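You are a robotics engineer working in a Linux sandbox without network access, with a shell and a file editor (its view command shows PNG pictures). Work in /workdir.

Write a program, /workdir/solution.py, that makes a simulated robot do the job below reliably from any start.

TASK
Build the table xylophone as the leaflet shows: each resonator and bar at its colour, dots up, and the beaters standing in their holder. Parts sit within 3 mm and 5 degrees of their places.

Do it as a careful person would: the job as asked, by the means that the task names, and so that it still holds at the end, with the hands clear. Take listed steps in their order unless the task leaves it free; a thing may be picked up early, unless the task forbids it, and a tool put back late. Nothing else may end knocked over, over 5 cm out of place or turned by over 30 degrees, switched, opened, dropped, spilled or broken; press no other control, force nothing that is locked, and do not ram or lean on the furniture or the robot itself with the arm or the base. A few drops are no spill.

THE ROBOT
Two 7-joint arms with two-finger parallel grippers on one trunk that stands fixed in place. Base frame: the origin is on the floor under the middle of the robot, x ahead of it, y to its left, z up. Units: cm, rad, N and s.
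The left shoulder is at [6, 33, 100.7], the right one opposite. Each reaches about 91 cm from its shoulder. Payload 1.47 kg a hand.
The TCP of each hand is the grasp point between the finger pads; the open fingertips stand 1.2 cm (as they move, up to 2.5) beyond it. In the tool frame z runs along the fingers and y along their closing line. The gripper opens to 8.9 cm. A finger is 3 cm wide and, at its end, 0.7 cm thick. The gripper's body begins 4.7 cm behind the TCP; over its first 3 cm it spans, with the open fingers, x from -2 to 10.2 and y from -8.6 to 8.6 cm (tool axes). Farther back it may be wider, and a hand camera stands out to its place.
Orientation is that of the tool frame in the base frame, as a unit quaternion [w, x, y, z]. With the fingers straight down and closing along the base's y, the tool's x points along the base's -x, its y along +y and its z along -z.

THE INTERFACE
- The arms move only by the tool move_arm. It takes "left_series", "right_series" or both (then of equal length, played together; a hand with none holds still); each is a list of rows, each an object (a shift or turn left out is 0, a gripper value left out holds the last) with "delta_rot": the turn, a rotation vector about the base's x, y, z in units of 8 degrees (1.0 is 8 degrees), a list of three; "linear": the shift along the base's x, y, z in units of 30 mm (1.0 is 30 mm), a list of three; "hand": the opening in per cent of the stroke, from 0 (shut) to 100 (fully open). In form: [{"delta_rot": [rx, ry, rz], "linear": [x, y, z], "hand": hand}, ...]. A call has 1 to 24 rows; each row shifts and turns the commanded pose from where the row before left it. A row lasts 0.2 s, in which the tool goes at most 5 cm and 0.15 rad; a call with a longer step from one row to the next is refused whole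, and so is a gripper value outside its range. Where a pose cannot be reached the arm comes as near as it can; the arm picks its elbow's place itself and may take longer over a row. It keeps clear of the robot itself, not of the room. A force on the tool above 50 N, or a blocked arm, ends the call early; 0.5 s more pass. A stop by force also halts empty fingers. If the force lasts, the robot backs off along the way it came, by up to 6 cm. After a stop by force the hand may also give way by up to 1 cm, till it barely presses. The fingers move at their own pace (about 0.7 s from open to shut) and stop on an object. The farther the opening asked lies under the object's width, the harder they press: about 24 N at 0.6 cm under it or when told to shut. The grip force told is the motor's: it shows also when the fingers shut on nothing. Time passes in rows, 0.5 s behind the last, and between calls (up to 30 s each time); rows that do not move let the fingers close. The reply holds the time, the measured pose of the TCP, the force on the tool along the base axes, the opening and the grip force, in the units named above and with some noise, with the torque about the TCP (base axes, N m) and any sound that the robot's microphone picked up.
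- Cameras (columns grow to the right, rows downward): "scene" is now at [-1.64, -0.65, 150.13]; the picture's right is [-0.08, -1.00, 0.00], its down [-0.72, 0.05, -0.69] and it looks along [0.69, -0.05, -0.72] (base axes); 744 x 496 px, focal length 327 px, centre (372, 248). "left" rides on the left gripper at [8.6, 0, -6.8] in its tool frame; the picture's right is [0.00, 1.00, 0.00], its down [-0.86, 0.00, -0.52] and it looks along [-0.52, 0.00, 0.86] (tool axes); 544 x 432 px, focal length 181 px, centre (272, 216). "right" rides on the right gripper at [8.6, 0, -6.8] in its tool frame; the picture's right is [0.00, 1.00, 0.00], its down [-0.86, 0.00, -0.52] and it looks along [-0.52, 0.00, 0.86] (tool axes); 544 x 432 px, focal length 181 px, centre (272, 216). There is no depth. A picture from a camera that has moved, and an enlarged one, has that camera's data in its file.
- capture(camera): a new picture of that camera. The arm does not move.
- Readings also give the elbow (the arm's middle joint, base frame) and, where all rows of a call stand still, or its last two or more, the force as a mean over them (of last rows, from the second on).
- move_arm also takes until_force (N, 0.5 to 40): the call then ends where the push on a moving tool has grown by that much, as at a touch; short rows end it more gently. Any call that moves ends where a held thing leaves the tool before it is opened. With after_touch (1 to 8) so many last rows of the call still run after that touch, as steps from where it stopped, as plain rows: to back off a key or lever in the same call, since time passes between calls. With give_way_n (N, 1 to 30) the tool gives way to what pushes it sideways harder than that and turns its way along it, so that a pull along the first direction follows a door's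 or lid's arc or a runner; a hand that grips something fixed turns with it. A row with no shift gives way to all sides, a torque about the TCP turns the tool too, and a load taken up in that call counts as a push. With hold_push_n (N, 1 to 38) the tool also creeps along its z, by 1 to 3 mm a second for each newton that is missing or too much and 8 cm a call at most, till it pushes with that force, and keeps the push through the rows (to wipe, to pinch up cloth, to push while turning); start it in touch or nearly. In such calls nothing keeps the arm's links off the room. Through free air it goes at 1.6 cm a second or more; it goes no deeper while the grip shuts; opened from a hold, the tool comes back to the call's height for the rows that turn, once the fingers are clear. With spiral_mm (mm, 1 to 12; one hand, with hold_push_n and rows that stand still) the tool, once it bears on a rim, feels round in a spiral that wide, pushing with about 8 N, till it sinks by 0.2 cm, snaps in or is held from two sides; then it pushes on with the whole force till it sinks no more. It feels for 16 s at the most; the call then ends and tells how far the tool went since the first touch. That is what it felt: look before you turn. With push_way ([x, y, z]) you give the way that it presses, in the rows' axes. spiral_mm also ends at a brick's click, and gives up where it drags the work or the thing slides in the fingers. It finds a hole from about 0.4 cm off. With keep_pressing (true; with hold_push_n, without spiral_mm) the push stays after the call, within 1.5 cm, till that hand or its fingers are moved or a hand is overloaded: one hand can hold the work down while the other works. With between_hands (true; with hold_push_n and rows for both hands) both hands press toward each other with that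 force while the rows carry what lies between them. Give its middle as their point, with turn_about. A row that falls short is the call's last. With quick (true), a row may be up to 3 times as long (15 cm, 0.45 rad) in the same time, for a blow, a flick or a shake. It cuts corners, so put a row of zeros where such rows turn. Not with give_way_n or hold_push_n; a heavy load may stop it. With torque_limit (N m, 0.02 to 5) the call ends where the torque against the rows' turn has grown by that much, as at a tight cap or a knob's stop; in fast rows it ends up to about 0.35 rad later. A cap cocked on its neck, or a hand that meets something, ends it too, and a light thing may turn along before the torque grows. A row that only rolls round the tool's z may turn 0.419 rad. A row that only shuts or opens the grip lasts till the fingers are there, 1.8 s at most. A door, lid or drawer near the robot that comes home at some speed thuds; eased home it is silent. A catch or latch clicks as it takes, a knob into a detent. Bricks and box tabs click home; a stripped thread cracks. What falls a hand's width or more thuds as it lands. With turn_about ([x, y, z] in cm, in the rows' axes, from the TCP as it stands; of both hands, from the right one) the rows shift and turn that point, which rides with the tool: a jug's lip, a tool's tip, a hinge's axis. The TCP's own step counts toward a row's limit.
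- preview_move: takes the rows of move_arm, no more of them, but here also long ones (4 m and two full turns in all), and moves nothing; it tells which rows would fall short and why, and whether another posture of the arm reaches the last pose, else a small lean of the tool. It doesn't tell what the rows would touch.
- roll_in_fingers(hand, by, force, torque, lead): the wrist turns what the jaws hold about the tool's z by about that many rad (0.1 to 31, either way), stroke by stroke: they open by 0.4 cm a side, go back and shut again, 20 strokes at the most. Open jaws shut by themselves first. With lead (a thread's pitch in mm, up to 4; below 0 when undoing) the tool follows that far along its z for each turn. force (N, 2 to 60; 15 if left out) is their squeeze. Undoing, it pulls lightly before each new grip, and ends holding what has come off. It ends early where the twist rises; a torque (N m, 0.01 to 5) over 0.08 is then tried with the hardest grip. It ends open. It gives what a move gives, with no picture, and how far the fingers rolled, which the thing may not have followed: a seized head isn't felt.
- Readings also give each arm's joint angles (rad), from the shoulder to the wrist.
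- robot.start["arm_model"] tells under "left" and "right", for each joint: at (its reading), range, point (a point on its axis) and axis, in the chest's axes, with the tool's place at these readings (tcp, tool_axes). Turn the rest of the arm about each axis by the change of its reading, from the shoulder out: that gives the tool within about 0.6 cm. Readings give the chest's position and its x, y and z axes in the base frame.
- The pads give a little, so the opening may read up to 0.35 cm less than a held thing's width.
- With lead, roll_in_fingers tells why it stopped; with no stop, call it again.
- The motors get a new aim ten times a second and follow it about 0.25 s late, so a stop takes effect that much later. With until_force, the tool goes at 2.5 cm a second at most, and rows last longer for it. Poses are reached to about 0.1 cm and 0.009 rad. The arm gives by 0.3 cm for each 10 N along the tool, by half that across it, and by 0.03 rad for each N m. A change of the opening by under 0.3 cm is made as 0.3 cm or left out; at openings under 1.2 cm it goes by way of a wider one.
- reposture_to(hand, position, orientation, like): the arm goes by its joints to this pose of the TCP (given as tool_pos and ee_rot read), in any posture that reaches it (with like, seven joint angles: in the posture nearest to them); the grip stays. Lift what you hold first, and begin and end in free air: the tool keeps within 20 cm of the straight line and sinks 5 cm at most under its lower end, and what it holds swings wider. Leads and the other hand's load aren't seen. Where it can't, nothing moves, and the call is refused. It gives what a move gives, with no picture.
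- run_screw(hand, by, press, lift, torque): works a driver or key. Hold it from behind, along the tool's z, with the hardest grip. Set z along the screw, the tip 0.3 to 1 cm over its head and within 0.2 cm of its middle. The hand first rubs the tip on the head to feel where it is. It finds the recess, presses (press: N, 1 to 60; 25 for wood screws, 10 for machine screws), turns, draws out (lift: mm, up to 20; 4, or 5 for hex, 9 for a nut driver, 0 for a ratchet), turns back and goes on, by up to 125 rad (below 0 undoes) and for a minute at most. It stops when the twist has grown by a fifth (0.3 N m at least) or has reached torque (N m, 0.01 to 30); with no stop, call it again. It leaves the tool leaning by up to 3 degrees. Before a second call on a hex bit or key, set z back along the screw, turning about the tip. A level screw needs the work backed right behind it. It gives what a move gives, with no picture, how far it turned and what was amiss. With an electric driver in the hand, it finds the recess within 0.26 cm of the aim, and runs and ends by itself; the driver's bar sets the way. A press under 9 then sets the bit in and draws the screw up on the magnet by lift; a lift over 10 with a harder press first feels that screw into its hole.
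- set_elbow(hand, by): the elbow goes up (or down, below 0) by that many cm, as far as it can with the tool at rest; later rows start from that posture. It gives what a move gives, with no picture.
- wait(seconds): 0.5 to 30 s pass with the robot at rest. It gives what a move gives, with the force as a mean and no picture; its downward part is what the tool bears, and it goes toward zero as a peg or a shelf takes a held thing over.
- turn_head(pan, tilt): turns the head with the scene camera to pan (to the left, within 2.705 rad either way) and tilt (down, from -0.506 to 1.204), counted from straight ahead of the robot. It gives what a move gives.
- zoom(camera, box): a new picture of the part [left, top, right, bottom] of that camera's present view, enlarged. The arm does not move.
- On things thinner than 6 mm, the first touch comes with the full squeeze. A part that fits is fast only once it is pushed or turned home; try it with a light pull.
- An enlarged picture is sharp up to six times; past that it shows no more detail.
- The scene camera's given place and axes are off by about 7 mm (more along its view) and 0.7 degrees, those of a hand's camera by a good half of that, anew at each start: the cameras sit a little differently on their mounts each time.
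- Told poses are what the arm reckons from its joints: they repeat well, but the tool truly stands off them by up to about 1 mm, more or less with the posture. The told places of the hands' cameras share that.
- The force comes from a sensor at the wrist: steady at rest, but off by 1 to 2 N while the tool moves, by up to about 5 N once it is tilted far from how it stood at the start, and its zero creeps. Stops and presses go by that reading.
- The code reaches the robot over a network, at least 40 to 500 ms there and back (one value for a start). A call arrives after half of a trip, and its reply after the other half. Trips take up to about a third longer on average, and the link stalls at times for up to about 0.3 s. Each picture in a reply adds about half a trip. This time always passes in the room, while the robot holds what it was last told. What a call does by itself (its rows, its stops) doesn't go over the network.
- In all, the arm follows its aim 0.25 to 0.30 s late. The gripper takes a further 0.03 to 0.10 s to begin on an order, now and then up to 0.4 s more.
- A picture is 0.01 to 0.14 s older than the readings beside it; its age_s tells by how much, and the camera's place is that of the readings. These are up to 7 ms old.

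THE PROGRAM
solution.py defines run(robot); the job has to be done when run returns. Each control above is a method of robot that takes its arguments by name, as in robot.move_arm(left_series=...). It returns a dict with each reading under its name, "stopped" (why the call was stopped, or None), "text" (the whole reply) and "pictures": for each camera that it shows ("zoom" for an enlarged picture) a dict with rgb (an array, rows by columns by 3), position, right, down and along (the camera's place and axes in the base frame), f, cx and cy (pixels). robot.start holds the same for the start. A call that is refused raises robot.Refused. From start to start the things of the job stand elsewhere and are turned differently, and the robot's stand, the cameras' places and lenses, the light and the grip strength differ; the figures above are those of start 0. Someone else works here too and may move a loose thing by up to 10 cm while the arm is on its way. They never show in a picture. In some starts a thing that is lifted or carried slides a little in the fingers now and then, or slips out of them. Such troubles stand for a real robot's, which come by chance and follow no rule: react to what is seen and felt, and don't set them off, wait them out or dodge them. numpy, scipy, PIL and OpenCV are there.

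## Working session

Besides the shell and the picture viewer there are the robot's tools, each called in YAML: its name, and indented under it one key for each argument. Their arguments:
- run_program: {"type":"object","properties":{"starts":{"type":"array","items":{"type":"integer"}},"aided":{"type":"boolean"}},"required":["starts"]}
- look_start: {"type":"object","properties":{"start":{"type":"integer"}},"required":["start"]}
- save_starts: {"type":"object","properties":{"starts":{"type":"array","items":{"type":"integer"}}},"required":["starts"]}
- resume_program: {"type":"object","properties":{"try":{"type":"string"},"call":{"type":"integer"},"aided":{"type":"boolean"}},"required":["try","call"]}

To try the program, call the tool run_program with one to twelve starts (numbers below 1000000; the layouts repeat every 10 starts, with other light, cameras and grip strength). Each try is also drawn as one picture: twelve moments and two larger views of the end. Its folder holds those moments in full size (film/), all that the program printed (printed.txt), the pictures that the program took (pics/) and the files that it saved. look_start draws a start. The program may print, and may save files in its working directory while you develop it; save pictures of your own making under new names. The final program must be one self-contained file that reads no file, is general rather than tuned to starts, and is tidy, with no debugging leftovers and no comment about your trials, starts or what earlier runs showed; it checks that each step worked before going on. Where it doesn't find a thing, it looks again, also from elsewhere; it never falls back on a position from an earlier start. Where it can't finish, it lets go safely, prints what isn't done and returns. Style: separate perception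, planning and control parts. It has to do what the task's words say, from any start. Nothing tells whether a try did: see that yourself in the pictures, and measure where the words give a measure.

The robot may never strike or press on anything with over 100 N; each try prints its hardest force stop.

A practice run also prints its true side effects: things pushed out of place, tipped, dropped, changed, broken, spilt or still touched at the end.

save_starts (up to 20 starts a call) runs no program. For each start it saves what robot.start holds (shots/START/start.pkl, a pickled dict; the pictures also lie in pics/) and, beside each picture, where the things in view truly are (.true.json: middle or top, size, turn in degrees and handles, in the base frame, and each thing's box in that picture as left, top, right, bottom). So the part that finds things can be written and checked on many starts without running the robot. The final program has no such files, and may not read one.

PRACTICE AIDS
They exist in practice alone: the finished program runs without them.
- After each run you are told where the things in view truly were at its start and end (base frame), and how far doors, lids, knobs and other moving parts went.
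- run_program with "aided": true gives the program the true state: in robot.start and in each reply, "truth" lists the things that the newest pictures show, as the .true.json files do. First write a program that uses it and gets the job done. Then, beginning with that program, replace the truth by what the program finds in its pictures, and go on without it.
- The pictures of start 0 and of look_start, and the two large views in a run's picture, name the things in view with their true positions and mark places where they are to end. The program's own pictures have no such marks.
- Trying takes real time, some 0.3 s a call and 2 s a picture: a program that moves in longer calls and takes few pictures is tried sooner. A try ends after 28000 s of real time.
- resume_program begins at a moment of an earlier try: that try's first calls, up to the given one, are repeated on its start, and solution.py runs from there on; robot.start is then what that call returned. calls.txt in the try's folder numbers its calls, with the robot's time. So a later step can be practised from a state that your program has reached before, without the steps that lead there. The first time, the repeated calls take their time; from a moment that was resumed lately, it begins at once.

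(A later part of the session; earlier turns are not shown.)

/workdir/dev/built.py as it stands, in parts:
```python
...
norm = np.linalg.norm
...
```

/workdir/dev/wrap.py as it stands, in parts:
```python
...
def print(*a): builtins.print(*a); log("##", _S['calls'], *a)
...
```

run_program:
  starts: [60,61,62,63,64,65,66,67,68,69]

```text
start 60: the program ran to its end; ended at 1023 s after 579 calls; force stops 0; side effects: none; picture: runs/029_start60/film.png
truly, at the start (base frame, cm): xylophone frame middle [81.9, 0.4, 79.4], turned -91.0 degrees; pin rail middle [53.0, -5.2, 76.0], turned -92.0 degrees; pin rail middle [60.4, 3.5, 76.0], turned -87.0 degrees; red resonator middle [58.8, -32.7, 78.1], turned 87.0 degrees; red dot bar middle [77.4, 26.3, 74.7], turned -92.0 degrees; orange resonator middle [55.8, 32.3, 77.6], turned 85.0 degrees; orange dot bar middle [73.3, -38.4, 74.7], turned -93.0 degrees; yellow resonator middle [56.7, -43.7, 77.2], turned 75.0 degrees; yellow dot bar middle [73.2, 39.3, 74.7], turned -90.0 degrees; green resonator middle [69.9, 52.3, 77.1], turned 105.0 degrees; green dot bar middle [73.6, -25.8, 74.7], turned -95.0 degrees; teal resonator middle [60.0, -24.1, 76.7], turned 120.0 degrees; teal dot bar middle [76.2, -46.1, 74.7], turned -104.0 degrees; blue resonator middle [60.6, 40.2, 76.4], turned 91.0 degrees; blue dot bar middle [72.4, 34.0, 74.7], turned -94.0 degrees; purple resonator middle [53.6, -32.7, 76.2], turned 93.0 degrees
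truly, at the end (base frame, cm): xylophone frame middle [81.9, 0.4, 79.4], turned -91.0 degrees; pin rail middle [86.7, 2.1, 85.4], turned -94.0 degrees; pin rail middle [77.2, 2.3, 85.4], turned -88.0 degrees; red resonator middle [82.2, 16.9, 80.7], turned 117.0 degrees; red dot bar middle [82.2, 17.0, 86.2], turned -91.0 degrees; orange resonator middle [82.1, 12.7, 81.2], turned 58.0 degrees; orange dot bar middle [82.2, 12.8, 86.2], turned -91.0 degrees; yellow resonator middle [82.1, 8.6, 81.6], turned 121.0 degrees; yellow dot bar middle [82.2, 8.5, 86.2], turned -91.0 degrees; green resonator middle [82.1, 4.4, 81.7], turned 85.0 degrees; green dot bar middle [82.0, 4.5, 86.2], turned -91.0 degrees; teal resonator middle [82.0, 0.2, 82.1], turned 118.0 degrees; teal dot bar middle [82.0, 0.2, 86.2], turned -91.0 degrees; blue resonator middle [81.8, -4.0, 82.4], turned 53.0 degrees; blue dot bar middle [81.8, -3.9, 86.2], turned -91.0 degrees; purple dot bar middle [81.7, -8.1, 86.2], turned -91.0 degrees
Trying again: the left arm didn't get through: stopped in row 7 (left hand): the held thing left the tool; the commanded pose is now the measured one.
Trying again: the right arm didn't get through: stopped in row 3 (right hand): the held thing left the tool; the commanded pose is now the measured one.
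The xylophone is built.

start 61: the program ran to its end; ended at 445 s after 234 calls; force stops 0; side effects: xylo tube pink on the floor; picture: runs/029_start61/film.png
truly, at the start (base frame, cm): xylophone frame middle [82.3, 0.8, 79.4], turned -92.0 degrees; pin rail middle [54.9, 1.2, 76.0], turned -88.0 degrees; pin rail middle [59.8, -0.3, 76.0], turned -93.0 degrees; red resonator middle [59.1, -32.1, 78.1], turned 69.0 degrees; red dot bar middle [74.0, 26.7, 74.7], turned -91.0 degrees; orange resonator middle [55.2, 31.7, 77.6], turned 94.0 degrees; orange dot bar middle [74.2, -38.2, 74.7], turned -98.0 degrees; yellow resonator middle [53.8, -44.4, 77.2], turned 98.0 degrees; yellow dot bar middle [75.9, 38.4, 74.7], turned -96.0 degrees; green resonator middle [58.2, 46.2, 77.1], turned 126.0 degrees; green dot bar middle [79.3, -25.8, 74.7], turned -94.0 degrees; teal resonator middle [65.1, -26.8, 76.7], turned 73.0 degrees; teal dot bar middle [76.4, -49.0, 74.7], turned -63.0 degrees; blue resonator middle [62.1, 33.8, 76.4], turned 55.0 degrees; blue dot bar middle [76.1, 32.0, 74.7], turned -90.0 degrees; purple resonator middle [57.0, -38.5, 76.2], turned 109.0 degrees
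truly, at the end (base frame, cm): xylophone frame middle [82.3, 0.8, 79.4], turned -92.0 degrees; pin rail middle [54.9, 1.2, 76.0], turned -88.0 degrees; pin rail middle [59.8, -0.3, 76.0], turned -93.0 degrees; red resonator middle [83.1, 17.3, 80.7], turned 94.0 degrees; red dot bar middle [74.0, 26.7, 74.7], turned -91.0 degrees; orange resonator middle [82.9, 13.2, 81.2], turned 95.0 degrees; orange dot bar middle [74.2, -38.2, 74.7], turned -98.0 degrees; yellow resonator middle [82.7, 9.1, 81.6], turned 142.0 degrees; yellow dot bar middle [75.9, 38.4, 74.7], turned -96.0 degrees; green resonator middle [82.5, 4.8, 81.7], turned 93.0 degrees; green dot bar middle [79.3, -25.8, 74.7], turned -94.0 degrees; teal resonator middle [82.2, 0.6, 82.1], turned 94.0 degrees; teal dot bar middle [76.4, -49.0, 74.7], turned -63.0 degrees; blue resonator middle [82.1, -3.6, 82.4], turned 36.0 degrees; blue dot bar middle [76.1, 32.0, 74.7], turned -90.0 degrees; purple resonator middle [81.9, -7.9, 82.6], turned 145.0 degrees
Trying again: the right arm didn't get through: stopped in row 6 (right hand): the held thing left the tool; the commanded pose is now the measured one.
Stopped: no way was found for the pink resonator.
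Not in place: pink resonator, pin rail 1, pin rail 2, red bar, orange bar, yellow bar, green bar, teal bar, blue bar, purple bar, pink bar, beater 1, beater 2

start 62: the program ran to its end; ended at 962 s after 510 calls; force stops 0; side effects: none; picture: runs/029_start62/film.png
truly, at the start (base frame, cm): xylophone frame middle [77.9, 1.2, 79.4], turned -93.0 degrees; pin rail middle [51.8, -0.8, 76.0], turned -90.0 degrees; pin rail middle [60.6, 1.9, 76.0], turned -92.0 degrees; red resonator middle [57.0, -31.4, 78.1], turned 95.0 degrees; red dot bar middle [73.2, 27.0, 74.7], turned -91.0 degrees; orange resonator middle [54.1, 32.4, 77.6], turned 88.0 degrees; orange dot bar middle [74.2, -39.1, 74.7], turned -92.0 degrees; yellow resonator middle [55.2, -46.1, 77.2], turned 82.0 degrees; yellow dot bar middle [76.0, 38.5, 74.7], turned -86.0 degrees; green resonator middle [54.3, 46.0, 77.1], turned 54.0 degrees; green dot bar middle [75.8, -26.2, 74.7], turned -89.0 degrees; teal resonator middle [57.4, -19.9, 76.7], turned 94.0 degrees; teal dot bar middle [78.0, -49.0, 74.7], turned -121.0 degrees; blue resonator middle [60.9, 37.5, 76.4], turned 93.0 degrees; blue dot bar middle [76.7, 32.6, 74.7], turned -87.0 degrees; purple resonator middle [59.0, -38.6, 76.2], turned 76.0 degrees
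truly, at the end (base frame, cm): xylophone frame middle [77.9, 1.2, 79.4], turned -93.0 degrees; pin rail middle [73.3, 3.3, 85.4], turned -90.0 degrees; pin rail middle [82.8, 2.7, 85.4], turned -96.0 degrees; red resonator middle [78.9, 17.7, 80.7], turned 115.0 degrees; red dot bar middle [79.0, 17.8, 86.2], turned -94.0 degrees; orange resonator middle [78.6, 13.5, 81.2], turned 89.0 degrees; orange dot bar middle [78.6, 13.6, 86.2], turned -93.0 degrees; yellow resonator middle [78.4, 9.3, 81.6], turned 127.0 degrees; yellow dot bar middle [78.4, 9.4, 86.2], turned -93.0 degrees; green resonator middle [78.3, 5.1, 81.7], turned 11.0 degrees; green dot bar middle [78.1, 5.2, 86.2], turned -94.0 degrees; teal resonator middle [77.9, 0.9, 82.1], turned 93.0 degrees; teal dot bar middle [77.9, 1.0, 86.2], turned -94.0 degrees; blue resonator middle [77.7, -3.3, 82.4], turned 52.0 degrees; blue dot bar middle [77.7, -3.2, 86.2], turned -93.0 degrees; purple dot bar middle [77.4, -7.3, 86.2], turned -93.0 degrees
The xylophone is built.

start 63: the program ran to its end; ended at 972 s after 599 calls; force stops 0; side effects: none; picture: runs/029_start63/film.png
truly, at the start (base frame, cm): xylophone frame middle [78.9, -0.8, 79.4], turned -85.0 degrees; pin rail middle [56.2, 0.0, 76.0], turned -89.0 degrees; pin rail middle [60.4, 0.0, 76.0], turned -88.0 degrees; red resonator middle [57.8, -32.7, 78.1], turned 76.0 degrees; red dot bar middle [73.1, 26.6, 74.7], turned -94.0 degrees; orange resonator middle [67.0, 33.4, 77.6], turned 94.0 degrees; orange dot bar middle [77.6, -38.9, 74.7], turned -91.0 degrees; yellow resonator middle [60.1, -48.2, 77.2], turned 114.0 degrees; yellow dot bar middle [72.7, 38.3, 74.7], turned -90.0 degrees; green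 resonator middle [53.2, 36.8, 77.1], turned 102.0 degrees; green dot bar middle [75.0, -26.4, 74.7], turned -86.0 degrees; teal resonator middle [61.3, -26.3, 76.7], turned 101.0 degrees; teal dot bar middle [75.9, -45.0, 74.7], turned -96.0 degrees; blue resonator middle [57.7, 42.7, 76.4], turned 73.0 degrees; blue dot bar middle [83.5, 33.0, 74.7], turned -89.0 degrees; purple resonator middle [61.8, -39.7, 76.2], turned 61.0 degrees
truly, at the end (base frame, cm): xylophone frame middle [78.9, -0.8, 79.4], turned -85.0 degrees; pin rail middle [74.0, 0.6, 85.4], turned -82.0 degrees; pin rail middle [83.5, 1.4, 85.4], turned -88.0 degrees; red dot bar middle [77.5, 15.8, 86.2], turned -85.0 degrees; orange dot bar middle [77.8, 11.6, 86.2], turned -85.0 degrees; yellow dot bar middle [78.3, 7.4, 86.2], turned -85.0 degrees; green resonator middle [78.6, 3.1, 81.7], turned 71.0 degrees; green dot bar middle [78.5, 3.2, 86.2], turned -85.0 degrees; teal resonator middle [79.0, -1.0, 82.1], turned 131.0 degrees; teal dot bar middle [79.0, -0.9, 86.2], turned -85.0 degrees; blue resonator middle [79.3, -5.3, 82.4], turned 37.0 degrees; blue dot bar middle [79.3, -5.1, 86.2], turned -85.0 degrees; purple dot bar middle [79.7, -9.3, 86.2], turned -85.0 degrees; pink resonator middle [80.1, -13.7, 82.8], turned 71.0 degrees; pink dot bar middle [80.0, -13.5, 86.2], turned -85.0 degrees; xylophone beater middle [77.4, -20.2, 85.5], turned -142.0 degrees
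Trying again: the beater 2 isn't in its seat.
Stopped: no way was found for the beater 2.
Not in place: beater 2

start 64: the program ran to its end; ended at 870 s after 509 calls; force stops 0; side effects: none; picture: runs/029_start64/film.png
truly, at the start (base frame, cm): xylophone frame middle [83.5, 0.2, 79.4], turned -91.0 degrees; pin rail middle [54.2, -10.5, 76.0], turned -89.0 degrees; pin rail middle [60.0, 0.9, 76.0], turned -86.0 degrees; red resonator middle [57.8, -32.8, 78.1], turned 89.0 degrees; red dot bar middle [75.0, 25.9, 74.7], turned -92.0 degrees; orange resonator middle [52.7, 26.6, 77.6], turned 96.0 degrees; orange dot bar middle [73.2, -39.0, 74.7], turned -87.0 degrees; yellow resonator middle [53.4, -45.1, 77.2], turned 85.0 degrees; yellow dot bar middle [79.2, 39.1, 74.7], turned -90.0 degrees; green resonator middle [53.0, 41.0, 77.1], turned 95.0 degrees; green dot bar middle [73.2, -26.5, 74.7], turned -93.0 degrees; teal resonator middle [59.6, -22.0, 76.7], turned 102.0 degrees; teal dot bar middle [70.7, -47.4, 74.7], turned -75.0 degrees; blue resonator middle [60.4, 33.9, 76.4], turned 74.0 degrees; blue dot bar middle [73.1, 31.4, 74.7], turned -92.0 degrees; purple resonator middle [58.7, -42.3, 76.2], turned 83.0 degrees
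truly, at the end (base frame, cm): xylophone frame middle [83.5, 0.2, 79.4], turned -91.0 degrees; pin rail middle [88.3, 1.9, 85.4], turned -94.0 degrees; pin rail middle [78.8, 2.1, 85.4], turned -88.0 degrees; red resonator middle [83.8, 16.8, 80.7], turned 108.0 degrees; red dot bar middle [83.8, 16.8, 86.2], turned -92.0 degrees; orange resonator middle [83.7, 12.5, 81.2], turned 91.0 degrees; orange dot bar middle [83.7, 12.6, 86.2], turned -91.0 degrees; yellow resonator middle [83.6, 8.3, 81.6], turned 126.0 degrees; yellow dot bar middle [83.6, 8.4, 86.2], turned -91.0 degrees; green resonator middle [83.6, 4.1, 81.7], turned 54.0 degrees; green dot bar middle [83.6, 4.3, 86.2], turned -91.0 degrees; teal resonator middle [83.5, -0.2, 82.1], turned 120.0 degrees; teal dot bar middle [83.5, 0.1, 86.2], turned -91.0 degrees; blue resonator middle [83.4, -4.4, 82.4], turned 46.0 degrees; blue dot bar middle [83.3, -4.1, 86.2], turned -91.0 degrees; purple dot bar middle [83.2, -8.3, 86.2], turned -91.0 degrees
The xylophone is built.

start 65: the program ran to its end; ended at 856 s after 530 calls; force stops 0; side effects: none; picture: runs/029_start65/film.png
truly, at the start (base frame, cm): xylophone frame middle [77.4, -0.8, 79.4], turned -90.0 degrees; pin rail middle [55.1, -0.6, 76.0], turned -87.0 degrees; pin rail middle [61.6, 0.5, 76.0], turned -90.0 degrees; red resonator middle [53.3, -28.4, 78.1], turned 100.0 degrees; red dot bar middle [78.0, 26.3, 74.7], turned -94.0 degrees; orange resonator middle [62.2, 31.6, 77.6], turned 84.0 degrees; orange dot bar middle [77.4, -37.1, 74.7], turned -91.0 degrees; yellow resonator middle [58.5, -48.9, 77.2], turned 89.0 degrees; yellow dot bar middle [82.0, 38.3, 74.7], turned -97.0 degrees;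 green resonator middle [57.0, 49.1, 77.1], turned 63.0 degrees; green dot bar middle [74.4, -25.9, 74.7], turned -88.0 degrees; teal resonator middle [63.0, -32.6, 76.7], turned 114.0 degrees; teal dot bar middle [73.4, -47.0, 74.7], turned -102.0 degrees; blue resonator middle [53.0, 29.6, 76.4], turned 85.0 degrees; blue dot bar middle [77.4, 32.0, 74.7], turned -90.0 degrees; purple resonator middle [56.0, -38.2, 76.2], turned 90.0 degrees
truly, at the end (base frame, cm): xylophone frame middle [77.4, -0.8, 79.4], turned -90.0 degrees; pin rail middle [82.1, 1.1, 85.4], turned -93.0 degrees; pin rail middle [72.6, 1.1, 85.4], turned -87.0 degrees; red resonator middle [77.4, 15.8, 80.7], turned 119.0 degrees; red dot bar middle [77.1, 15.9, 86.2], turned -90.0 degrees; orange resonator middle [77.2, 11.5, 81.2], turned 76.0 degrees; orange dot bar middle [77.3, 11.6, 86.2], turned -90.0 degrees; yellow resonator middle [77.4, 7.4, 81.6], turned 136.0 degrees; yellow dot bar middle [77.2, 7.5, 86.2], turned -90.0 degrees; green resonator middle [77.3, 3.1, 81.7], turned 13.0 degrees; green dot bar middle [77.2, 3.2, 86.2], turned -89.0 degrees; teal resonator middle [77.4, -1.0, 82.1], turned 144.0 degrees; teal dot bar middle [77.4, -0.9, 86.2], turned -89.0 degrees; blue resonator middle [77.4, -5.2, 82.4], turned 81.0 degrees; blue dot bar middle [77.3, -5.1, 86.2], turned -89.0 degrees; purple resonator middle [77.3, -9.4, 82.6], turned 131.0 degrees
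Trying again: the left arm didn't get through: out of reach.
The xylophone is built.

start 66: the program ran to its end; ended at 1116 s after 562 calls; force stops 0; side effects: none; picture: runs/029_start66/film.png
truly, at the start (base frame, cm): xylophone frame middle [78.8, -0.6, 79.4], turned -88.0 degrees; pin rail middle [56.4, 2.7, 76.0], turned -89.0 degrees; pin rail middle [61.3, -0.1, 76.0], turned -91.0 degrees; red resonator middle [56.9, -31.1, 78.1], turned 91.0 degrees; red dot bar middle [75.8, 27.1, 74.7], turned -88.0 degrees; orange resonator middle [60.2, 31.4, 77.6], turned 93.0 degrees; orange dot bar middle [76.6, -38.6, 74.7], turned -90.0 degrees; yellow resonator middle [71.1, -53.0, 77.2], turned 75.0 degrees; yellow dot bar middle [75.8, 38.1, 74.7], turned -82.0 degrees; green resonator middle [58.8, 44.5, 77.1], turned 100.0 degrees; green dot bar middle [78.0, -26.4, 74.7], turned -93.0 degrees; teal resonator middle [56.2, -20.4, 76.7], turned 108.0 degrees; teal dot bar middle [77.8, -44.7, 74.7], turned -84.0 degrees; blue resonator middle [61.3, 39.1, 76.4], turned 85.0 degrees; blue dot bar middle [75.0, 32.1, 74.7], turned -90.0 degrees; purple resonator middle [65.1, -45.1, 76.2], turned 78.0 degrees
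truly, at the end (base frame, cm): xylophone frame middle [78.8, -0.6, 79.4], turned -88.0 degrees; pin rail middle [83.5, 1.5, 85.4], turned -91.0 degrees; pin rail middle [73.9, 1.2, 85.4], turned -85.0 degrees; red resonator middle [78.3, 16.0, 80.7], turned 121.0 degrees; red dot bar middle [78.2, 16.1, 86.2], turned -88.0 degrees; orange resonator middle [78.4, 11.8, 81.2], turned 91.0 degrees; orange dot bar middle [78.3, 11.9, 86.2], turned -88.0 degrees; yellow resonator middle [78.6, 7.6, 81.6], turned 123.0 degrees; yellow dot bar middle [78.6, 7.7, 86.2], turned -88.0 degrees; green resonator middle [78.6, 3.3, 81.7], turned 63.0 degrees; green dot bar middle [78.7, 3.5, 86.2], turned -88.0 degrees; teal resonator middle [78.8, -0.8, 82.1], turned 127.0 degrees; teal dot bar middle [78.7, -0.7, 86.2], turned -88.0 degrees; blue resonator middle [78.9, -5.0, 82.4], turned 49.0 degrees; blue dot bar middle [78.8, -4.9, 86.2], turned -88.0 degrees; purple resonator middle [79.1, -9.2, 82.6], turned 110.0 degrees
Trying again: the right arm didn't get through: stopped in row 3 (right hand): the held thing left the tool; the commanded pose is now the measured one.
Trying again: the right arm didn't get through: stopped in row 5 (right hand): the held thing left the tool; the commanded pose is now the measured one.
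The xylophone is built.

start 67: the program ran to its end; ended at 871 s after 499 calls; force stops 0; side effects: none; picture: runs/029_start67/film.png
truly, at the start (base frame, cm): xylophone frame middle [78.7, 1.0, 79.4], turned -90.0 degrees; pin rail middle [52.2, -3.0, 76.0], turned -89.0 degrees; pin rail middle [58.3, -0.3, 76.0], turned -94.0 degrees; red resonator middle [58.2, -32.8, 78.1], turned 84.0 degrees; red dot bar middle [74.6, 26.3, 74.7], turned -92.0 degrees; orange resonator middle [55.6, 33.0, 77.6], turned 81.0 degrees; orange dot bar middle [77.3, -38.5, 74.7], turned -96.0 degrees; yellow resonator middle [54.7, -44.7, 77.2], turned 96.0 degrees; yellow dot bar middle [71.6, 38.4, 74.7], turned -99.0 degrees; green resonator middle [57.0, 45.4, 77.1], turned 65.0 degrees; green dot bar middle [73.2, -25.8, 74.7], turned -87.0 degrees; teal resonator middle [60.6, -25.0, 76.7], turned 83.0 degrees; teal dot bar middle [74.3, -49.0, 74.7], turned -82.0 degrees; blue resonator middle [58.1, 39.0, 76.4], turned 115.0 degrees; blue dot bar middle [75.0, 32.1, 74.7], turned -90.0 degrees; purple resonator middle [64.1, -39.4, 76.2], turned 87.0 degrees
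truly, at the end (base frame, cm): xylophone frame middle [78.7, 1.0, 79.4], turned -90.0 degrees; pin rail middle [83.4, 2.8, 85.4], turned -93.0 degrees; pin rail middle [74.0, 2.8, 85.4], turned -87.0 degrees; red resonator middle [78.8, 17.5, 80.7], turned 113.0 degrees; red dot bar middle [78.7, 17.5, 86.2], turned -91.0 degrees; orange resonator middle [78.7, 13.2, 81.2], turned 71.0 degrees; orange dot bar middle [78.7, 13.4, 86.2], turned -90.0 degrees; yellow resonator middle [78.6, 9.2, 81.6], turned 147.0 degrees; yellow dot bar middle [78.6, 9.2, 86.2], turned -91.0 degrees; green resonator middle [78.7, 4.9, 81.7], turned 44.0 degrees; green dot bar middle [78.7, 5.0, 86.2], turned -90.0 degrees; teal resonator middle [78.7, 0.8, 82.1], turned 107.0 degrees; teal dot bar middle [78.7, 0.8, 86.2], turned -90.0 degrees; blue resonator middle [78.7, -3.6, 82.4], turned 74.0 degrees; blue dot bar middle [78.6, -3.4, 86.2], turned -90.0 degrees; purple dot bar middle [78.5, -7.6, 86.2], turned -90.0 degrees
The xylophone is built.

start 68: the program ran to its end; ended at 1042 s after 565 calls; force stops 0; side effects: none; picture: runs/029_start68/film.png
truly, at the start (base frame, cm): xylophone frame middle [78.0, -1.1, 79.4], turned -89.0 degrees; pin rail middle [54.9, 1.4, 76.0], turned -92.0 degrees; pin rail middle [60.0, -0.5, 76.0], turned -91.0 degrees; red resonator middle [56.2, -31.4, 78.1], turned 79.0 degrees; red dot bar middle [73.1, 27.0, 74.7], turned -92.0 degrees; orange resonator middle [61.4, 33.0, 77.6], turned 81.0 degrees; orange dot bar middle [72.9, -37.9, 74.7], turned -96.0 degrees; yellow resonator middle [66.5, -44.3, 77.2], turned 70.0 degrees; yellow dot bar middle [75.1, 38.3, 74.7], turned -89.0 degrees; green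 resonator middle [55.0, 45.6, 77.1], turned 92.0 degrees; green dot bar middle [70.7, -26.6, 74.7], turned -88.0 degrees; teal resonator middle [53.4, -23.9, 76.7], turned 82.0 degrees; teal dot bar middle [82.1, -48.4, 74.7], turned -92.0 degrees; blue resonator middle [53.4, 34.7, 76.4], turned 102.0 degrees; blue dot bar middle [75.0, 32.1, 74.7], turned -90.0 degrees; purple resonator middle [57.5, -43.2, 76.2], turned 113.0 degrees
truly, at the end (base frame, cm): xylophone frame middle [78.0, -1.1, 79.4], turned -89.0 degrees; pin rail middle [82.7, 0.9, 85.4], turned -92.0 degrees; pin rail middle [73.2, 0.7, 85.4], turned -86.0 degrees; red resonator middle [77.6, 15.5, 80.7], turned 98.0 degrees; red dot bar middle [77.5, 15.5, 86.2], turned -89.0 degrees; orange resonator middle [77.7, 11.1, 81.2], turned 74.0 degrees; orange dot bar middle [77.7, 11.3, 86.2], turned -89.0 degrees; yellow resonator middle [77.8, 7.2, 81.6], turned 112.0 degrees; yellow dot bar middle [77.7, 7.2, 86.2], turned -88.0 degrees; green resonator middle [77.9, 2.7, 81.7], turned 43.0 degrees; green dot bar middle [77.8, 2.9, 86.2], turned -88.0 degrees; teal dot bar middle [77.9, -1.2, 86.2], turned -89.0 degrees; blue dot bar middle [78.0, -5.4, 86.2], turned -89.0 degrees; purple resonator middle [78.2, -9.7, 82.6], turned 122.0 degrees; purple dot bar middle [78.1, -9.6, 86.2], turned -89.0 degrees; pink resonator middle [78.2, -13.9, 82.8], turned 68.0 degrees
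Trying again: the left arm didn't get through: stopped in row 3 (left hand): the held thing left the tool; the commanded pose is now the measured one.
Trying again: the right arm didn't get through: stopped in row 3 (right hand): the held thing left the tool; the commanded pose is now the measured one.
The xylophone is built.

start 69: the program ran to its end; ended at 816 s after 505 calls; force stops 0; side effects: none; picture: runs/029_start69/film.png
truly, at the start (base frame, cm): xylophone frame middle [82.7, 0.5, 79.4], turned -80.0 degrees; pin rail middle [53.9, 0.5, 76.0], turned -83.0 degrees; pin rail middle [60.4, -3.9, 76.0], turned -91.0 degrees; red resonator middle [56.9, -31.4, 78.1], turned 105.0 degrees; red dot bar middle [75.0, 25.9, 74.7], turned -90.0 degrees; orange resonator middle [56.5, 33.0, 77.6], turned 82.0 degrees; orange dot bar middle [74.2, -38.6, 74.7], turned -85.0 degrees; yellow resonator middle [54.2, -44.7, 77.2], turned 79.0 degrees; yellow dot bar middle [76.0, 38.3, 74.7], turned -93.0 degrees; green resonator middle [63.0, 31.0, 77.1], turned 91.0 degrees; green dot bar middle [73.7, -26.1, 74.7], turned -84.0 degrees; teal resonator middle [54.5, -22.7, 76.7], turned 70.0 degrees; teal dot bar middle [73.6, -48.2, 74.7], turned -82.0 degrees; blue resonator middle [53.3, 39.3, 76.4], turned 93.0 degrees; blue dot bar middle [75.9, 32.0, 74.7], turned -86.0 degrees; purple resonator middle [53.5, -37.8, 76.2], turned 115.0 degrees
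truly, at the end (base frame, cm): xylophone frame middle [82.7, 0.5, 79.4], turned -80.0 degrees; pin rail middle [87.1, 3.2, 85.4], turned -83.0 degrees; pin rail middle [77.7, 1.5, 85.4], turned -77.0 degrees; red resonator middle [79.9, 16.7, 80.7], turned 127.0 degrees; red dot bar middle [79.9, 16.9, 86.2], turned -80.0 degrees; orange dot bar middle [80.5, 12.8, 86.2], turned -80.0 degrees; yellow dot bar middle [81.3, 8.7, 86.2], turned -80.0 degrees; green resonator middle [82.1, 4.3, 81.7], turned 77.0 degrees; green dot bar middle [82.0, 4.5, 86.2], turned -80.0 degrees; teal resonator middle [82.8, 0.3, 82.1], turned 69.0 degrees; teal dot bar middle [82.7, 0.4, 86.2], turned -80.0 degrees; blue resonator middle [83.5, -4.0, 82.4], turned 67.0 degrees; blue dot bar middle [83.5, -3.7, 86.2], turned -80.0 degrees; purple resonator middle [84.1, -8.0, 82.6], turned 114.0 degrees; purple dot bar middle [84.2, -7.9, 86.2], turned -80.0 degrees; pink resonator middle [85.0, -12.1, 82.8], turned 66.0 degrees
The xylophone is built.
```

```bash
cd /workdir/runs; echo 61; sed -n '/^== .*pink resonator/,/Trying/p' 029_start61/out.txt | cut -c1-170; echo 63; sed -n '/^== .*beater 2 right c[0-9./]*  pick/,$p' 029_start63/out.txt | cut -c1-170 | head -90; echo 65; grep -B8 -A3 "out of reach" 029_start65/out.txt | cut -c1-170
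```

```text
61
== 183 cpu21 pink resonator right c0.3/0.0  pick [59.08 24.68 79.62] az37.9 p50.0 r0.0 o5.0 place [ 81.07 -12.52  86.54] az37.6 p49.9 r-0.0
 184 t330 move r n12 [ 60.02  -8.33 106.05] az38.0 p49.9 r-0.6 w3.88 F[-0.8, -0.3, 0.3]   
 185 t332 repo r n0 [ 59.08  24.73 106.13] az37.9 p49.9 r-0.2 w3.88 F[-0.8, -0.4, 0.1]   
 186 t335 move r n8 [59.02 24.59 88.57] az38.1 p50.1 r0.3 w4.96 F[-0.8, -0.4, 0.3]   
 187 look right
       follow_loose pink resonator [-0.2  -0.02 -0.01 -0.    0.   -0.  ] s0.91 n92
 188 t337 move r n6 [58.87 24.61 82.08] az38.0 p50.1 r0.2 w4.96 F[-0.6, -0.1, 0.5]   
 189 look right
       follow_loose pink resonator [0.02 0.   0.03 0.   0.   0.  ] s0.96 n97
 190 t338 move r n2 [58.87 24.61 82.09] az38.0 p50.1 r0.2 w4.96 F[-0.5, -0.3, 0.6]   
 191 t341 move r n8 [58.91 24.67 79.67] az38.0 p50.1 r0.2 w4.96 F[-0.6, -0.2, 0.5] G  
 192 t342 move r n1 [58.92 24.67 79.71] az38.0 p50.1 r0.2 w3.37 F[-0.8, -0.1, 1.1]   
 193 t344 move r n3 [58.88 24.56 81.63] az38.0 p50.1 r0.2 w3.37 F[-0.5, -0.4, 0.3]   
 194 t345 move r n20 [60.92 21.62 92.11] az37.8 p50.1 r0.3 w2.48 F[-0.6, -0.8, 0.4]  stopped in row 6 (right hand): the held thing left the tool; the commanded pose is no
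## 194 Trying again: the right arm didn't get through: stopped in row 6 (right hand): the held thing left the tool; the commanded pose is now the measured one.
63
== 555 cpu72 beater 2 right c1.8/0.0  pick [ 59.89 -29.02  76.83] az-80.5 p41.9 r0.4 o3.2 place [ 75.   -21.38  87.19] az19.9 p45.8 r-0.2
 556 t891 move r n13 [ 60.07 -20.   105.79] az11.4 p46.5 r-0.7 w3.16 F[1.1, 0.9, 0.7]   
 557 t897 repo r n0 [ 59.88 -28.99 105.89] az-80.8 p41.8 r0.6 w3.16 F[0.2, 0.6, 0.4]   
 558 t899 move r n9 [ 59.9  -29.02  85.73] az-80.3 p42.3 r0.2 w3.16 F[-0.3, 0.7, 0.3]   
 559 look right
       follow_loose beater 2 [ 0.05 -0.13 -0.02  0.01  0.01 -0.27] s0.96 n141
 560 t901 move r n6 [ 59.91 -29.2   79.25] az-80.2 p42.2 r0.0 w3.16 F[-0.1, 0.5, 0.4]   
 561 look right
       follow_loose beater 2 [ 0.02 -0.    0.   -0.01 -0.01  0.11] s0.84 n111
 562 t902 move r n2 [ 59.97 -29.26  79.26] az-80.2 p42.2 r0.0 w3.16 F[0.0, 0.6, 0.4]   
 563 t905 move r n12 [ 60.   -29.18  77.22] az-80.2 p42.2 r0.0 w3.16 F[0.0, 0.7, 0.4] G  
 564 t908 move r n11 [ 59.96 -29.25  76.74] az-80.2 p42.2 r0.0 w3.16 F[0.2, 0.6, 0.6] G stopped in row 7 (right hand): the force on the tool changed by as much as was ask
 565 t908 move r n2 [ 59.96 -29.26  76.86] az-80.2 p42.2 r0.0 w3.16 F[0.1, 0.5, 0.2]   
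 566 t910 move r n1 [ 59.97 -29.25  76.86] az-80.2 p42.2 r0.0 w0.75 F[0.2, 0.6, 0.3]   
 567 t911 move r n3 [ 59.94 -29.25  78.91] az-80.2 p42.2 r0.0 w0.75 F[0.0, 0.5, 0.3]   
 568 t916 move r n24 [ 74.98 -21.28  93.83] az19.8 p46.0 r-0.5 w0.75 F[1.0, 0.6, 0.6]   
 569 t917 move r n2 [ 74.97 -21.29  93.42] az19.8 p46.0 r-0.5 w0.75 F[0.9, 0.9, 1.1]   
 570 look right
       follow_held beater 2 [ 0.05 -0.14  0.   -0.28  0.01 -0.  ] s0.91 n32
       follow_frame frame [ 0.01  0.02  0.26  0.04  0.54 -0.41] s0.75 n345
 571 t919 move r n5 [ 74.77 -27.11  92.57] az20.8 p45.6 r0.4 w0.75 F[1.2, 1.2, 0.8]   
 572 look right
       follow_held beater 2 [ 0.08 -0.17 -0.02 -0.03 -0.04 -0.  ] s0.99 n72
       follow_frame frame [ 0.02  0.08 -0.11 -0.35 -0.01  0.63] s0.71 n267
 573 look right
       follow_held beater 2 [ 0.07 -0.16 -0.01 -0.22 -0.07  0.  ] s0.95 n107
 574 t922 move r n6 [ 75.04 -21.03  92.36] az20.7 p45.9 r0.2 w0.75 F[0.9, 0.8, 0.9]   
 575 t923 move r n2 [ 75.08 -21.16  92.36] az20.7 p45.9 r0.2 w0.75 F[1.1, 0.6, 1.0]   
 576 t928 move r n24 [ 75.05 -21.16  87.52] az20.7 p45.9 r0.2 w0.75 F[0.9, 0.6, 0.9] G  
 577 t929 move r n4 [ 75.03 -21.15  86.98] az20.7 p45.9 r0.2 w0.75 F[0.9, 0.7, 0.8] G  
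 578 look right
       follow_held beater 2 [ 0.05 -0.13 -0.   -0.05 -0.02 -0.  ] s0.86 n12
 579 t930 move r n1 [ 75.03 -21.14  86.99] az20.7 p45.9 r0.2 w3.16 F[1.0, 0.8, 0.9]   
 580 t932 move r n5 [ 75.01 -21.17  91.93] az20.7 p45.9 r0.2 w3.16 F[1.0, 0.7, 0.8]   
 581 look right
       follow_frame frame [-0.03 -0.07  0.05 -0.54  0.83 -0.59] s0.65 n252
       seated_pose beater 2 [-0.05 -0.3   0.09  1.88  0.91 -0.04] s0.17 n4
 582 t934 move r n3 [ 75.07 -21.13  95.02] az20.7 p45.9 r0.2 w3.16 F[1.0, 0.6, 1.0]   
 583 look right
       follow_frame frame [ 0.03  0.06  0.3  -0.11  0.31 -0.22] s0.72 n402
       seated_pose beater 2 [ 1.26  0.3  -0.27  0.3   0.85 -0.  ] s0.89 n56
## 583 Trying again: the beater 2 isn't in its seat.
 584 t937 move r n10 [ 59.98 -21.09 105.86] az20.6 p46.0 r0.2 w3.16 F[0.9, 0.8, 0.7]   
 585 t941 repo r n0 [ 38.   -55.98 107.95] az0.1 p45.2 r0.0 w3.16 F[1.1, 0.8, 0.8]   
 587 look scene
 588 look scene
 589 look scene
 590 look scene
       follow_frame frame [ 0.05  0.29  0.07 -0.07  0.01  0.36] s0.69 n1280
 591 t947 repo r n0 [ 60.08 -13.3  105.83] az-40.0 p49.9 r0.2 w3.16 F[0.7, 0.7, 0.4]   
 592 t949 move r n5 [ 71.11 -13.41  99.89] az-40.1 p50.1 r-0.0 w8.84 F[0.5, 0.7, 0.7]   
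 593 look right
 594 look right
 595 t952 move r n13 [ 71.09 -36.56  99.92] az40.1 p50.2 r-0.1 w8.84 F[0.9, 0.7, 0.9]   
 596 look right
 597 look right
-- 597 exam beater 2 [105.72 -26.99  74.97] z[ 0.98 -0.21  0.04] -> None 14s
## 597 Stopped: no way was found for the beater 2.
 598 t968 move r n9 [ 59.87 -36.65 105.88] az40.0 p50.2 r-0.2 w8.84 F[0.9, 0.7, 0.9]   
 599 t972 repo r n0 [ 38.01 -55.98 107.97] az0.2 p45.0 r-0.3 w8.84 F[0.9, 0.5, 1.0]   
## 599 Not in place: beater 2
cpu 87 calls 599
65
 109 look left
       follow_held green resonator [ 0.03  0.01  0.03  0.01 -0.01  0.  ] s1.00 n92
 110 t193 move l n2 [56.36 48.9  82.35] az10.7 p50.3 r0.1 w3.48 F[1.4, 1.0, -0.1]   
 111 t196 move l n13 [56.41 48.92 81.55] az10.8 p50.4 r0.0 w3.48 F[1.2, 0.9, 0.5] G stopped in row 10 (left hand): the force on the tool changed by as much as was asked; 
 112 t197 move l n1 [56.41 48.92 81.55] az10.8 p50.4 r0.0 w5.0 F[1.3, 1.0, 0.1]   
 113 t198 move l n4 [56.37 48.91 85.55] az10.8 p50.4 r0.0 w5.0 F[1.4, 1.0, 0.0]   
 114 look left
       follow_loose green resonator [-0.1  -0.18  0.04  0.   -0.   -0.  ] s0.99 n100
## 114 Trying again: the left arm didn't get through: out of reach.
 115 t201 move l n10 [ 56.27  48.84 105.97] az10.6 p50.4 r0.1 w5.0 F[1.5, 0.9, -0.1]   
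 116 t204 repo l n0 [ 37.97  56.02 108.04] az0.4 p45.3 r-0.2 w5.0 F[1.4, 0.9, 0.3]   
 118 look scene
```

View /workdir/runs/029_start63/film.png

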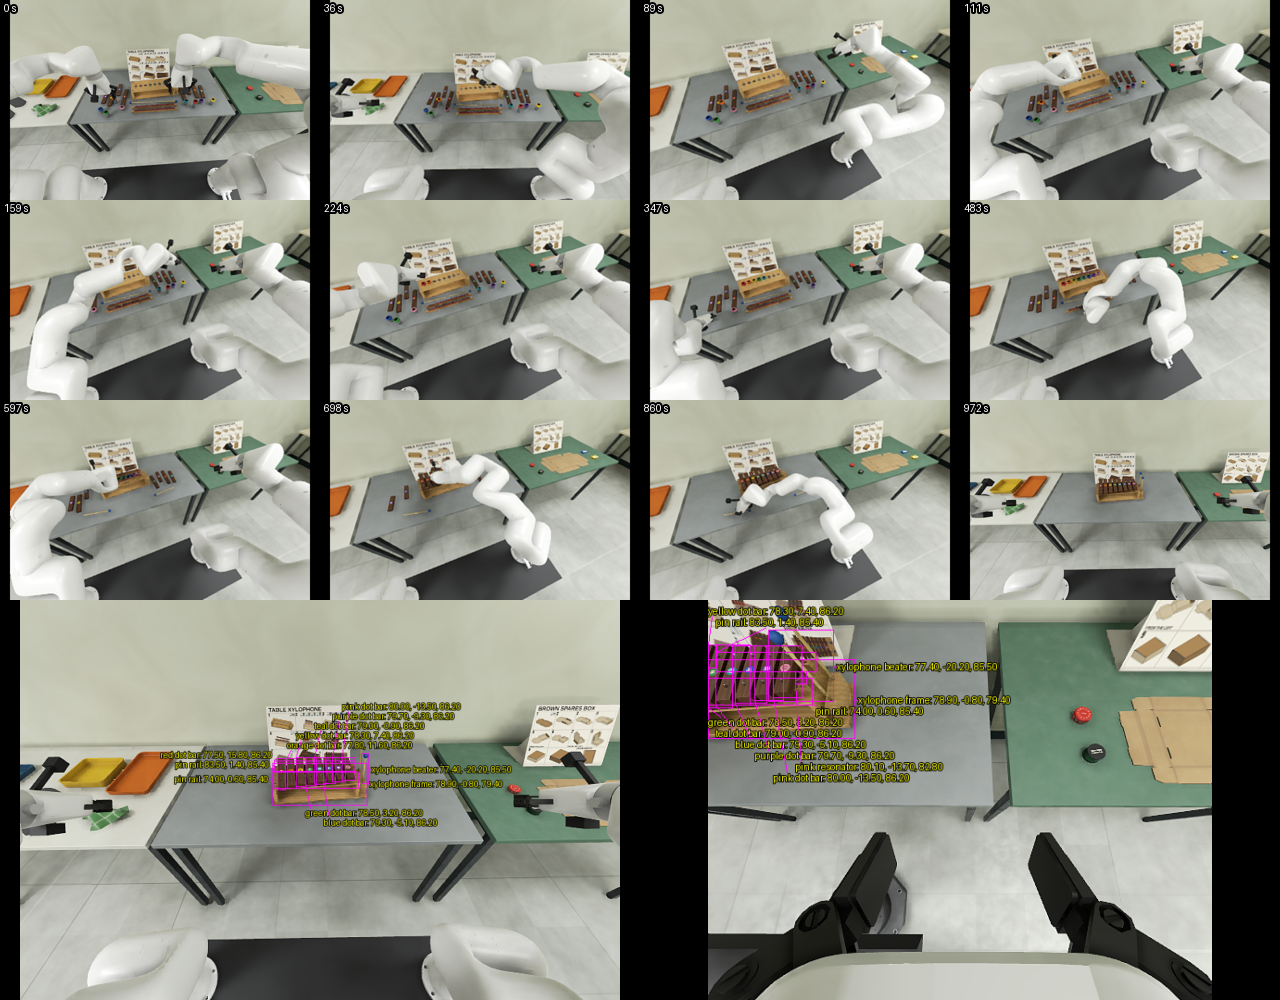

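```bash
cd /workdir/runs; sed -n '/^== .*green resonator/,/^ 109/p' 029_start65/out.txt | cut -c1-150 | head -32; python3 - <<'E'
import glob,re,numpy as np
rows=[]
for f in sorted(glob.glob('/workdir/runs/02[3-9]*/out.txt')):
    for l in open(f):
        m=re.match(r'\s+seated_pose (.*?) \[(.*?)\] s([\d.]+) n(\d+)',l)
        if m:
            v=np.array(m[2].split(),float); rows.append((m[1].split()[-1] if 'beater' not in m[1] and 'rail' not in m[1] else m[1][:6],np.linalg.norm(v[:3]),np.linalg.norm(v[3:]),abs(v[2]),float(m[3]),int(m[4])))
for k in sorted({r[0] for r in rows}):
    a=np.array([r[1:] for r in rows if r[0]==k and r[4]>.42 and r[5]>15]); print(k,len(a),sum(r[0]==k for r in rows))
    for i,n in enumerate(['dist','ang','z']): print('  ',n,np.round(np.percentile(a[:,i],[50,90,97,99,100]),2))
E
grep -c "look scene" 029*/out.txt | tr '\n' ' '; head -30 029_start63/out.txt | cut -c1-120 | tail -14
```

```text
== 94 cpu16 green resonator left c0.6/0.0  pick [56.58 49.12 81.58] az10.9 p50.0 r0.0 o5.0 place [76.39  3.43 87.27] az-20.1 p49.9 r-0.0
  95 t161 move r n11 [ 60.     6.81 105.9 ] az40.9 p49.6 r-0.7 w3.89 F[1.0, 1.6, -0.5]   
  96 t164 repo r n0 [ 37.94 -56.   108.05] az0.1 p45.3 r-0.1 w3.89 F[0.3, 0.1, -0.2]   
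  97 t167 repo l n0 [ 56.65  49.1  106.01] az11.0 p50.2 r-0.1 w3.89 F[1.2, 1.2, 0.1]   
  98 t170 move l n8 [56.5  49.08 90.56] az10.8 p49.9 r0.2 w5.0 F[1.1, 0.9, 0.1]   
  99 look left
       follow_loose green resonator [-0.37 -0.17  0.03  0.   -0.   -0.  ] s0.95 n96
 100 t172 move l n6 [56.12 48.97 84.09] az10.8 p49.8 r0.1 w5.0 F[1.2, 0.8, 0.0]   
 101 look left
       follow_loose green resonator [ 0.   -0.02  0.    0.   -0.    0.  ] s1.00 n101
 102 t173 move l n2 [56.12 48.98 84.11] az10.8 p49.9 r0.2 w5.0 F[1.1, 0.8, 0.1]   
 103 t175 move l n8 [56.16 48.99 81.54] az11.0 p49.9 r0.1 w5.0 F[1.3, 0.8, 0.1] G  
 104 t176 move l n1 [56.16 48.99 81.56] az10.8 p49.9 r0.2 w3.48 F[1.2, 0.9, 0.1]   
 105 t177 move l n3 [56.16 48.97 83.54] az10.8 p49.9 r0.2 w3.48 F[1.2, 0.9, -0.3]   
 106 t182 move l n22 [75.33  5.78 94.  ] az-18.7 p49.5 r0.0 w3.48 F[1.5, 0.5, 0.1]   
 107 t187 move l n24 [62.32 35.38 94.17] az1.6 p49.9 r0.2 w3.48 F[1.4, 0.9, -0.1]   
 108 t192 move l n20 [56.44 48.92 83.66] az10.6 p50.4 r0.1 w3.48 F[1.3, 0.9, 0.0]   
 109 look left
== 121 cpu18 green resonator left c0.5/0.0  pick [56.48 48.95 81.62] az10.0 p50.0 r-0.0 o5.0 place [76.65  3.61 86.43] az-40.1 p49.8 r0.1
 122 t211 repo l n0 [ 56.51  48.93 106.02] az10.1 p50.0 r0.0 w5.0 F[1.3, 0.8, -0.1]   
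 123 t214 move l n8 [56.41 48.97 90.53] az9.8 p50.0 r0.2 w5.0 F[1.3, 0.9, 0.0]   
 124 look left
       follow_loose green resonator [ 0.03  0.    0.02  0.   -0.   -0.  ] s0.99 n100
 125 t215 move l n6 [56.49 48.97 84.04] az9.9 p50.1 r0.1 w5.0 F[1.2, 0.9, 0.1]   
 126 look left
       follow_loose green resonator [-0.01 -0.04 -0.02  0.   -0.   -0.  ] s1.00 n101
 127 t217 move l n2 [56.49 48.96 84.06] az9.9 p50.1 r0.1 w5.0 F[1.3, 0.9, 0.1]   
 128 t219 move l n8 [56.51 48.92 81.62] az9.9 p50.1 r0.1 w5.0 F[1.5, 1.0, 0.2] G  
 129 t220 move l n1 [56.5  48.92 81.61] az9.9 p50.1 r0.1 w3.48 F[1.3, 1.0, 0.0]   
 130 t221 move l n3 [56.46 48.91 83.58] az9.9 p50.1 r0.1 w3.48 F[1.3, 1.0, -0.2]   
 131 t226 move l n22 [76.74  3.62 92.25] az-39.9 p50.0 r-0.0 w3.48 F[1.4, 0.1, 0.1]   
 132 look left
bar 619 619
   dist [0.08 0.14 0.18 0.21 0.25]
   ang [0.18 0.42 0.53 0.65 0.9 ]
   z [0.01 0.06 0.08 0.09 0.12]
beater 154 155
   dist [0.46 0.91 1.06 1.14 1.32]
   ang [0.62 1.46 2.03 2.2  2.5 ]
   z [0.16 0.27 0.44 0.51 0.52]
pin ra 81 81
   dist [0.06 0.09 0.1  0.11 0.11]
   ang [0.12 0.2  0.22 0.26 0.27]
   z [0.03 0.04 0.05 0.05 0.05]
resonator 347 357
   dist [0.07 0.11 0.14 0.14 0.17]
   ang [0.   0.01 0.01 0.02 0.05]
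   z [0.02 0.04 0.05 0.06 0.1 ]
029_start60/out.txt:18 029_start61/out.txt:20 029_start62/out.txt:10 029_start63/out.txt:32 029_start64/out.txt:10 029_start65/out.txt:14 029_start66/out.txt:18 029_start67/out.txt:10 029_start68/out.txt:18 029_start69/out.txt:10        follow_frame frame [ 0.08 -0.31  0.53  0.23  0.48 -0.2 ] s0.97 n385
  16 t33 move r n10 [70.8  -2.03 96.34] az20.0 p45.3 r-30.2 w8.88 F[1.0, -0.1, 0.8]   
  17 look right
       follow_frame frame [-0.21 -0.27  0.36  0.29  0.59  0.08] s0.99 n399
  18 t36 move r n9 [ 59.97  -1.99 105.81] az20.1 p45.5 r-30.2 w8.88 F[0.8, 0.1, 0.5]   
  19 t39 repo r n0 [ 37.98 -56.   108.  ] az0.2 p45.0 r-0.1 w8.88 F[0.8, -0.1, 0.7]   
  21 look scene
  22 look scene
       follow_frame frame [ 0.96  1.06 -0.56 -0.17  0.32  1.04] s0.91 n361
  24 look scene
  25 look scene
  26 look scene
  27 look scene
       follow_frame frame [-0.    0.    0.01  0.02  0.17  0.05] s0.86 n340
```

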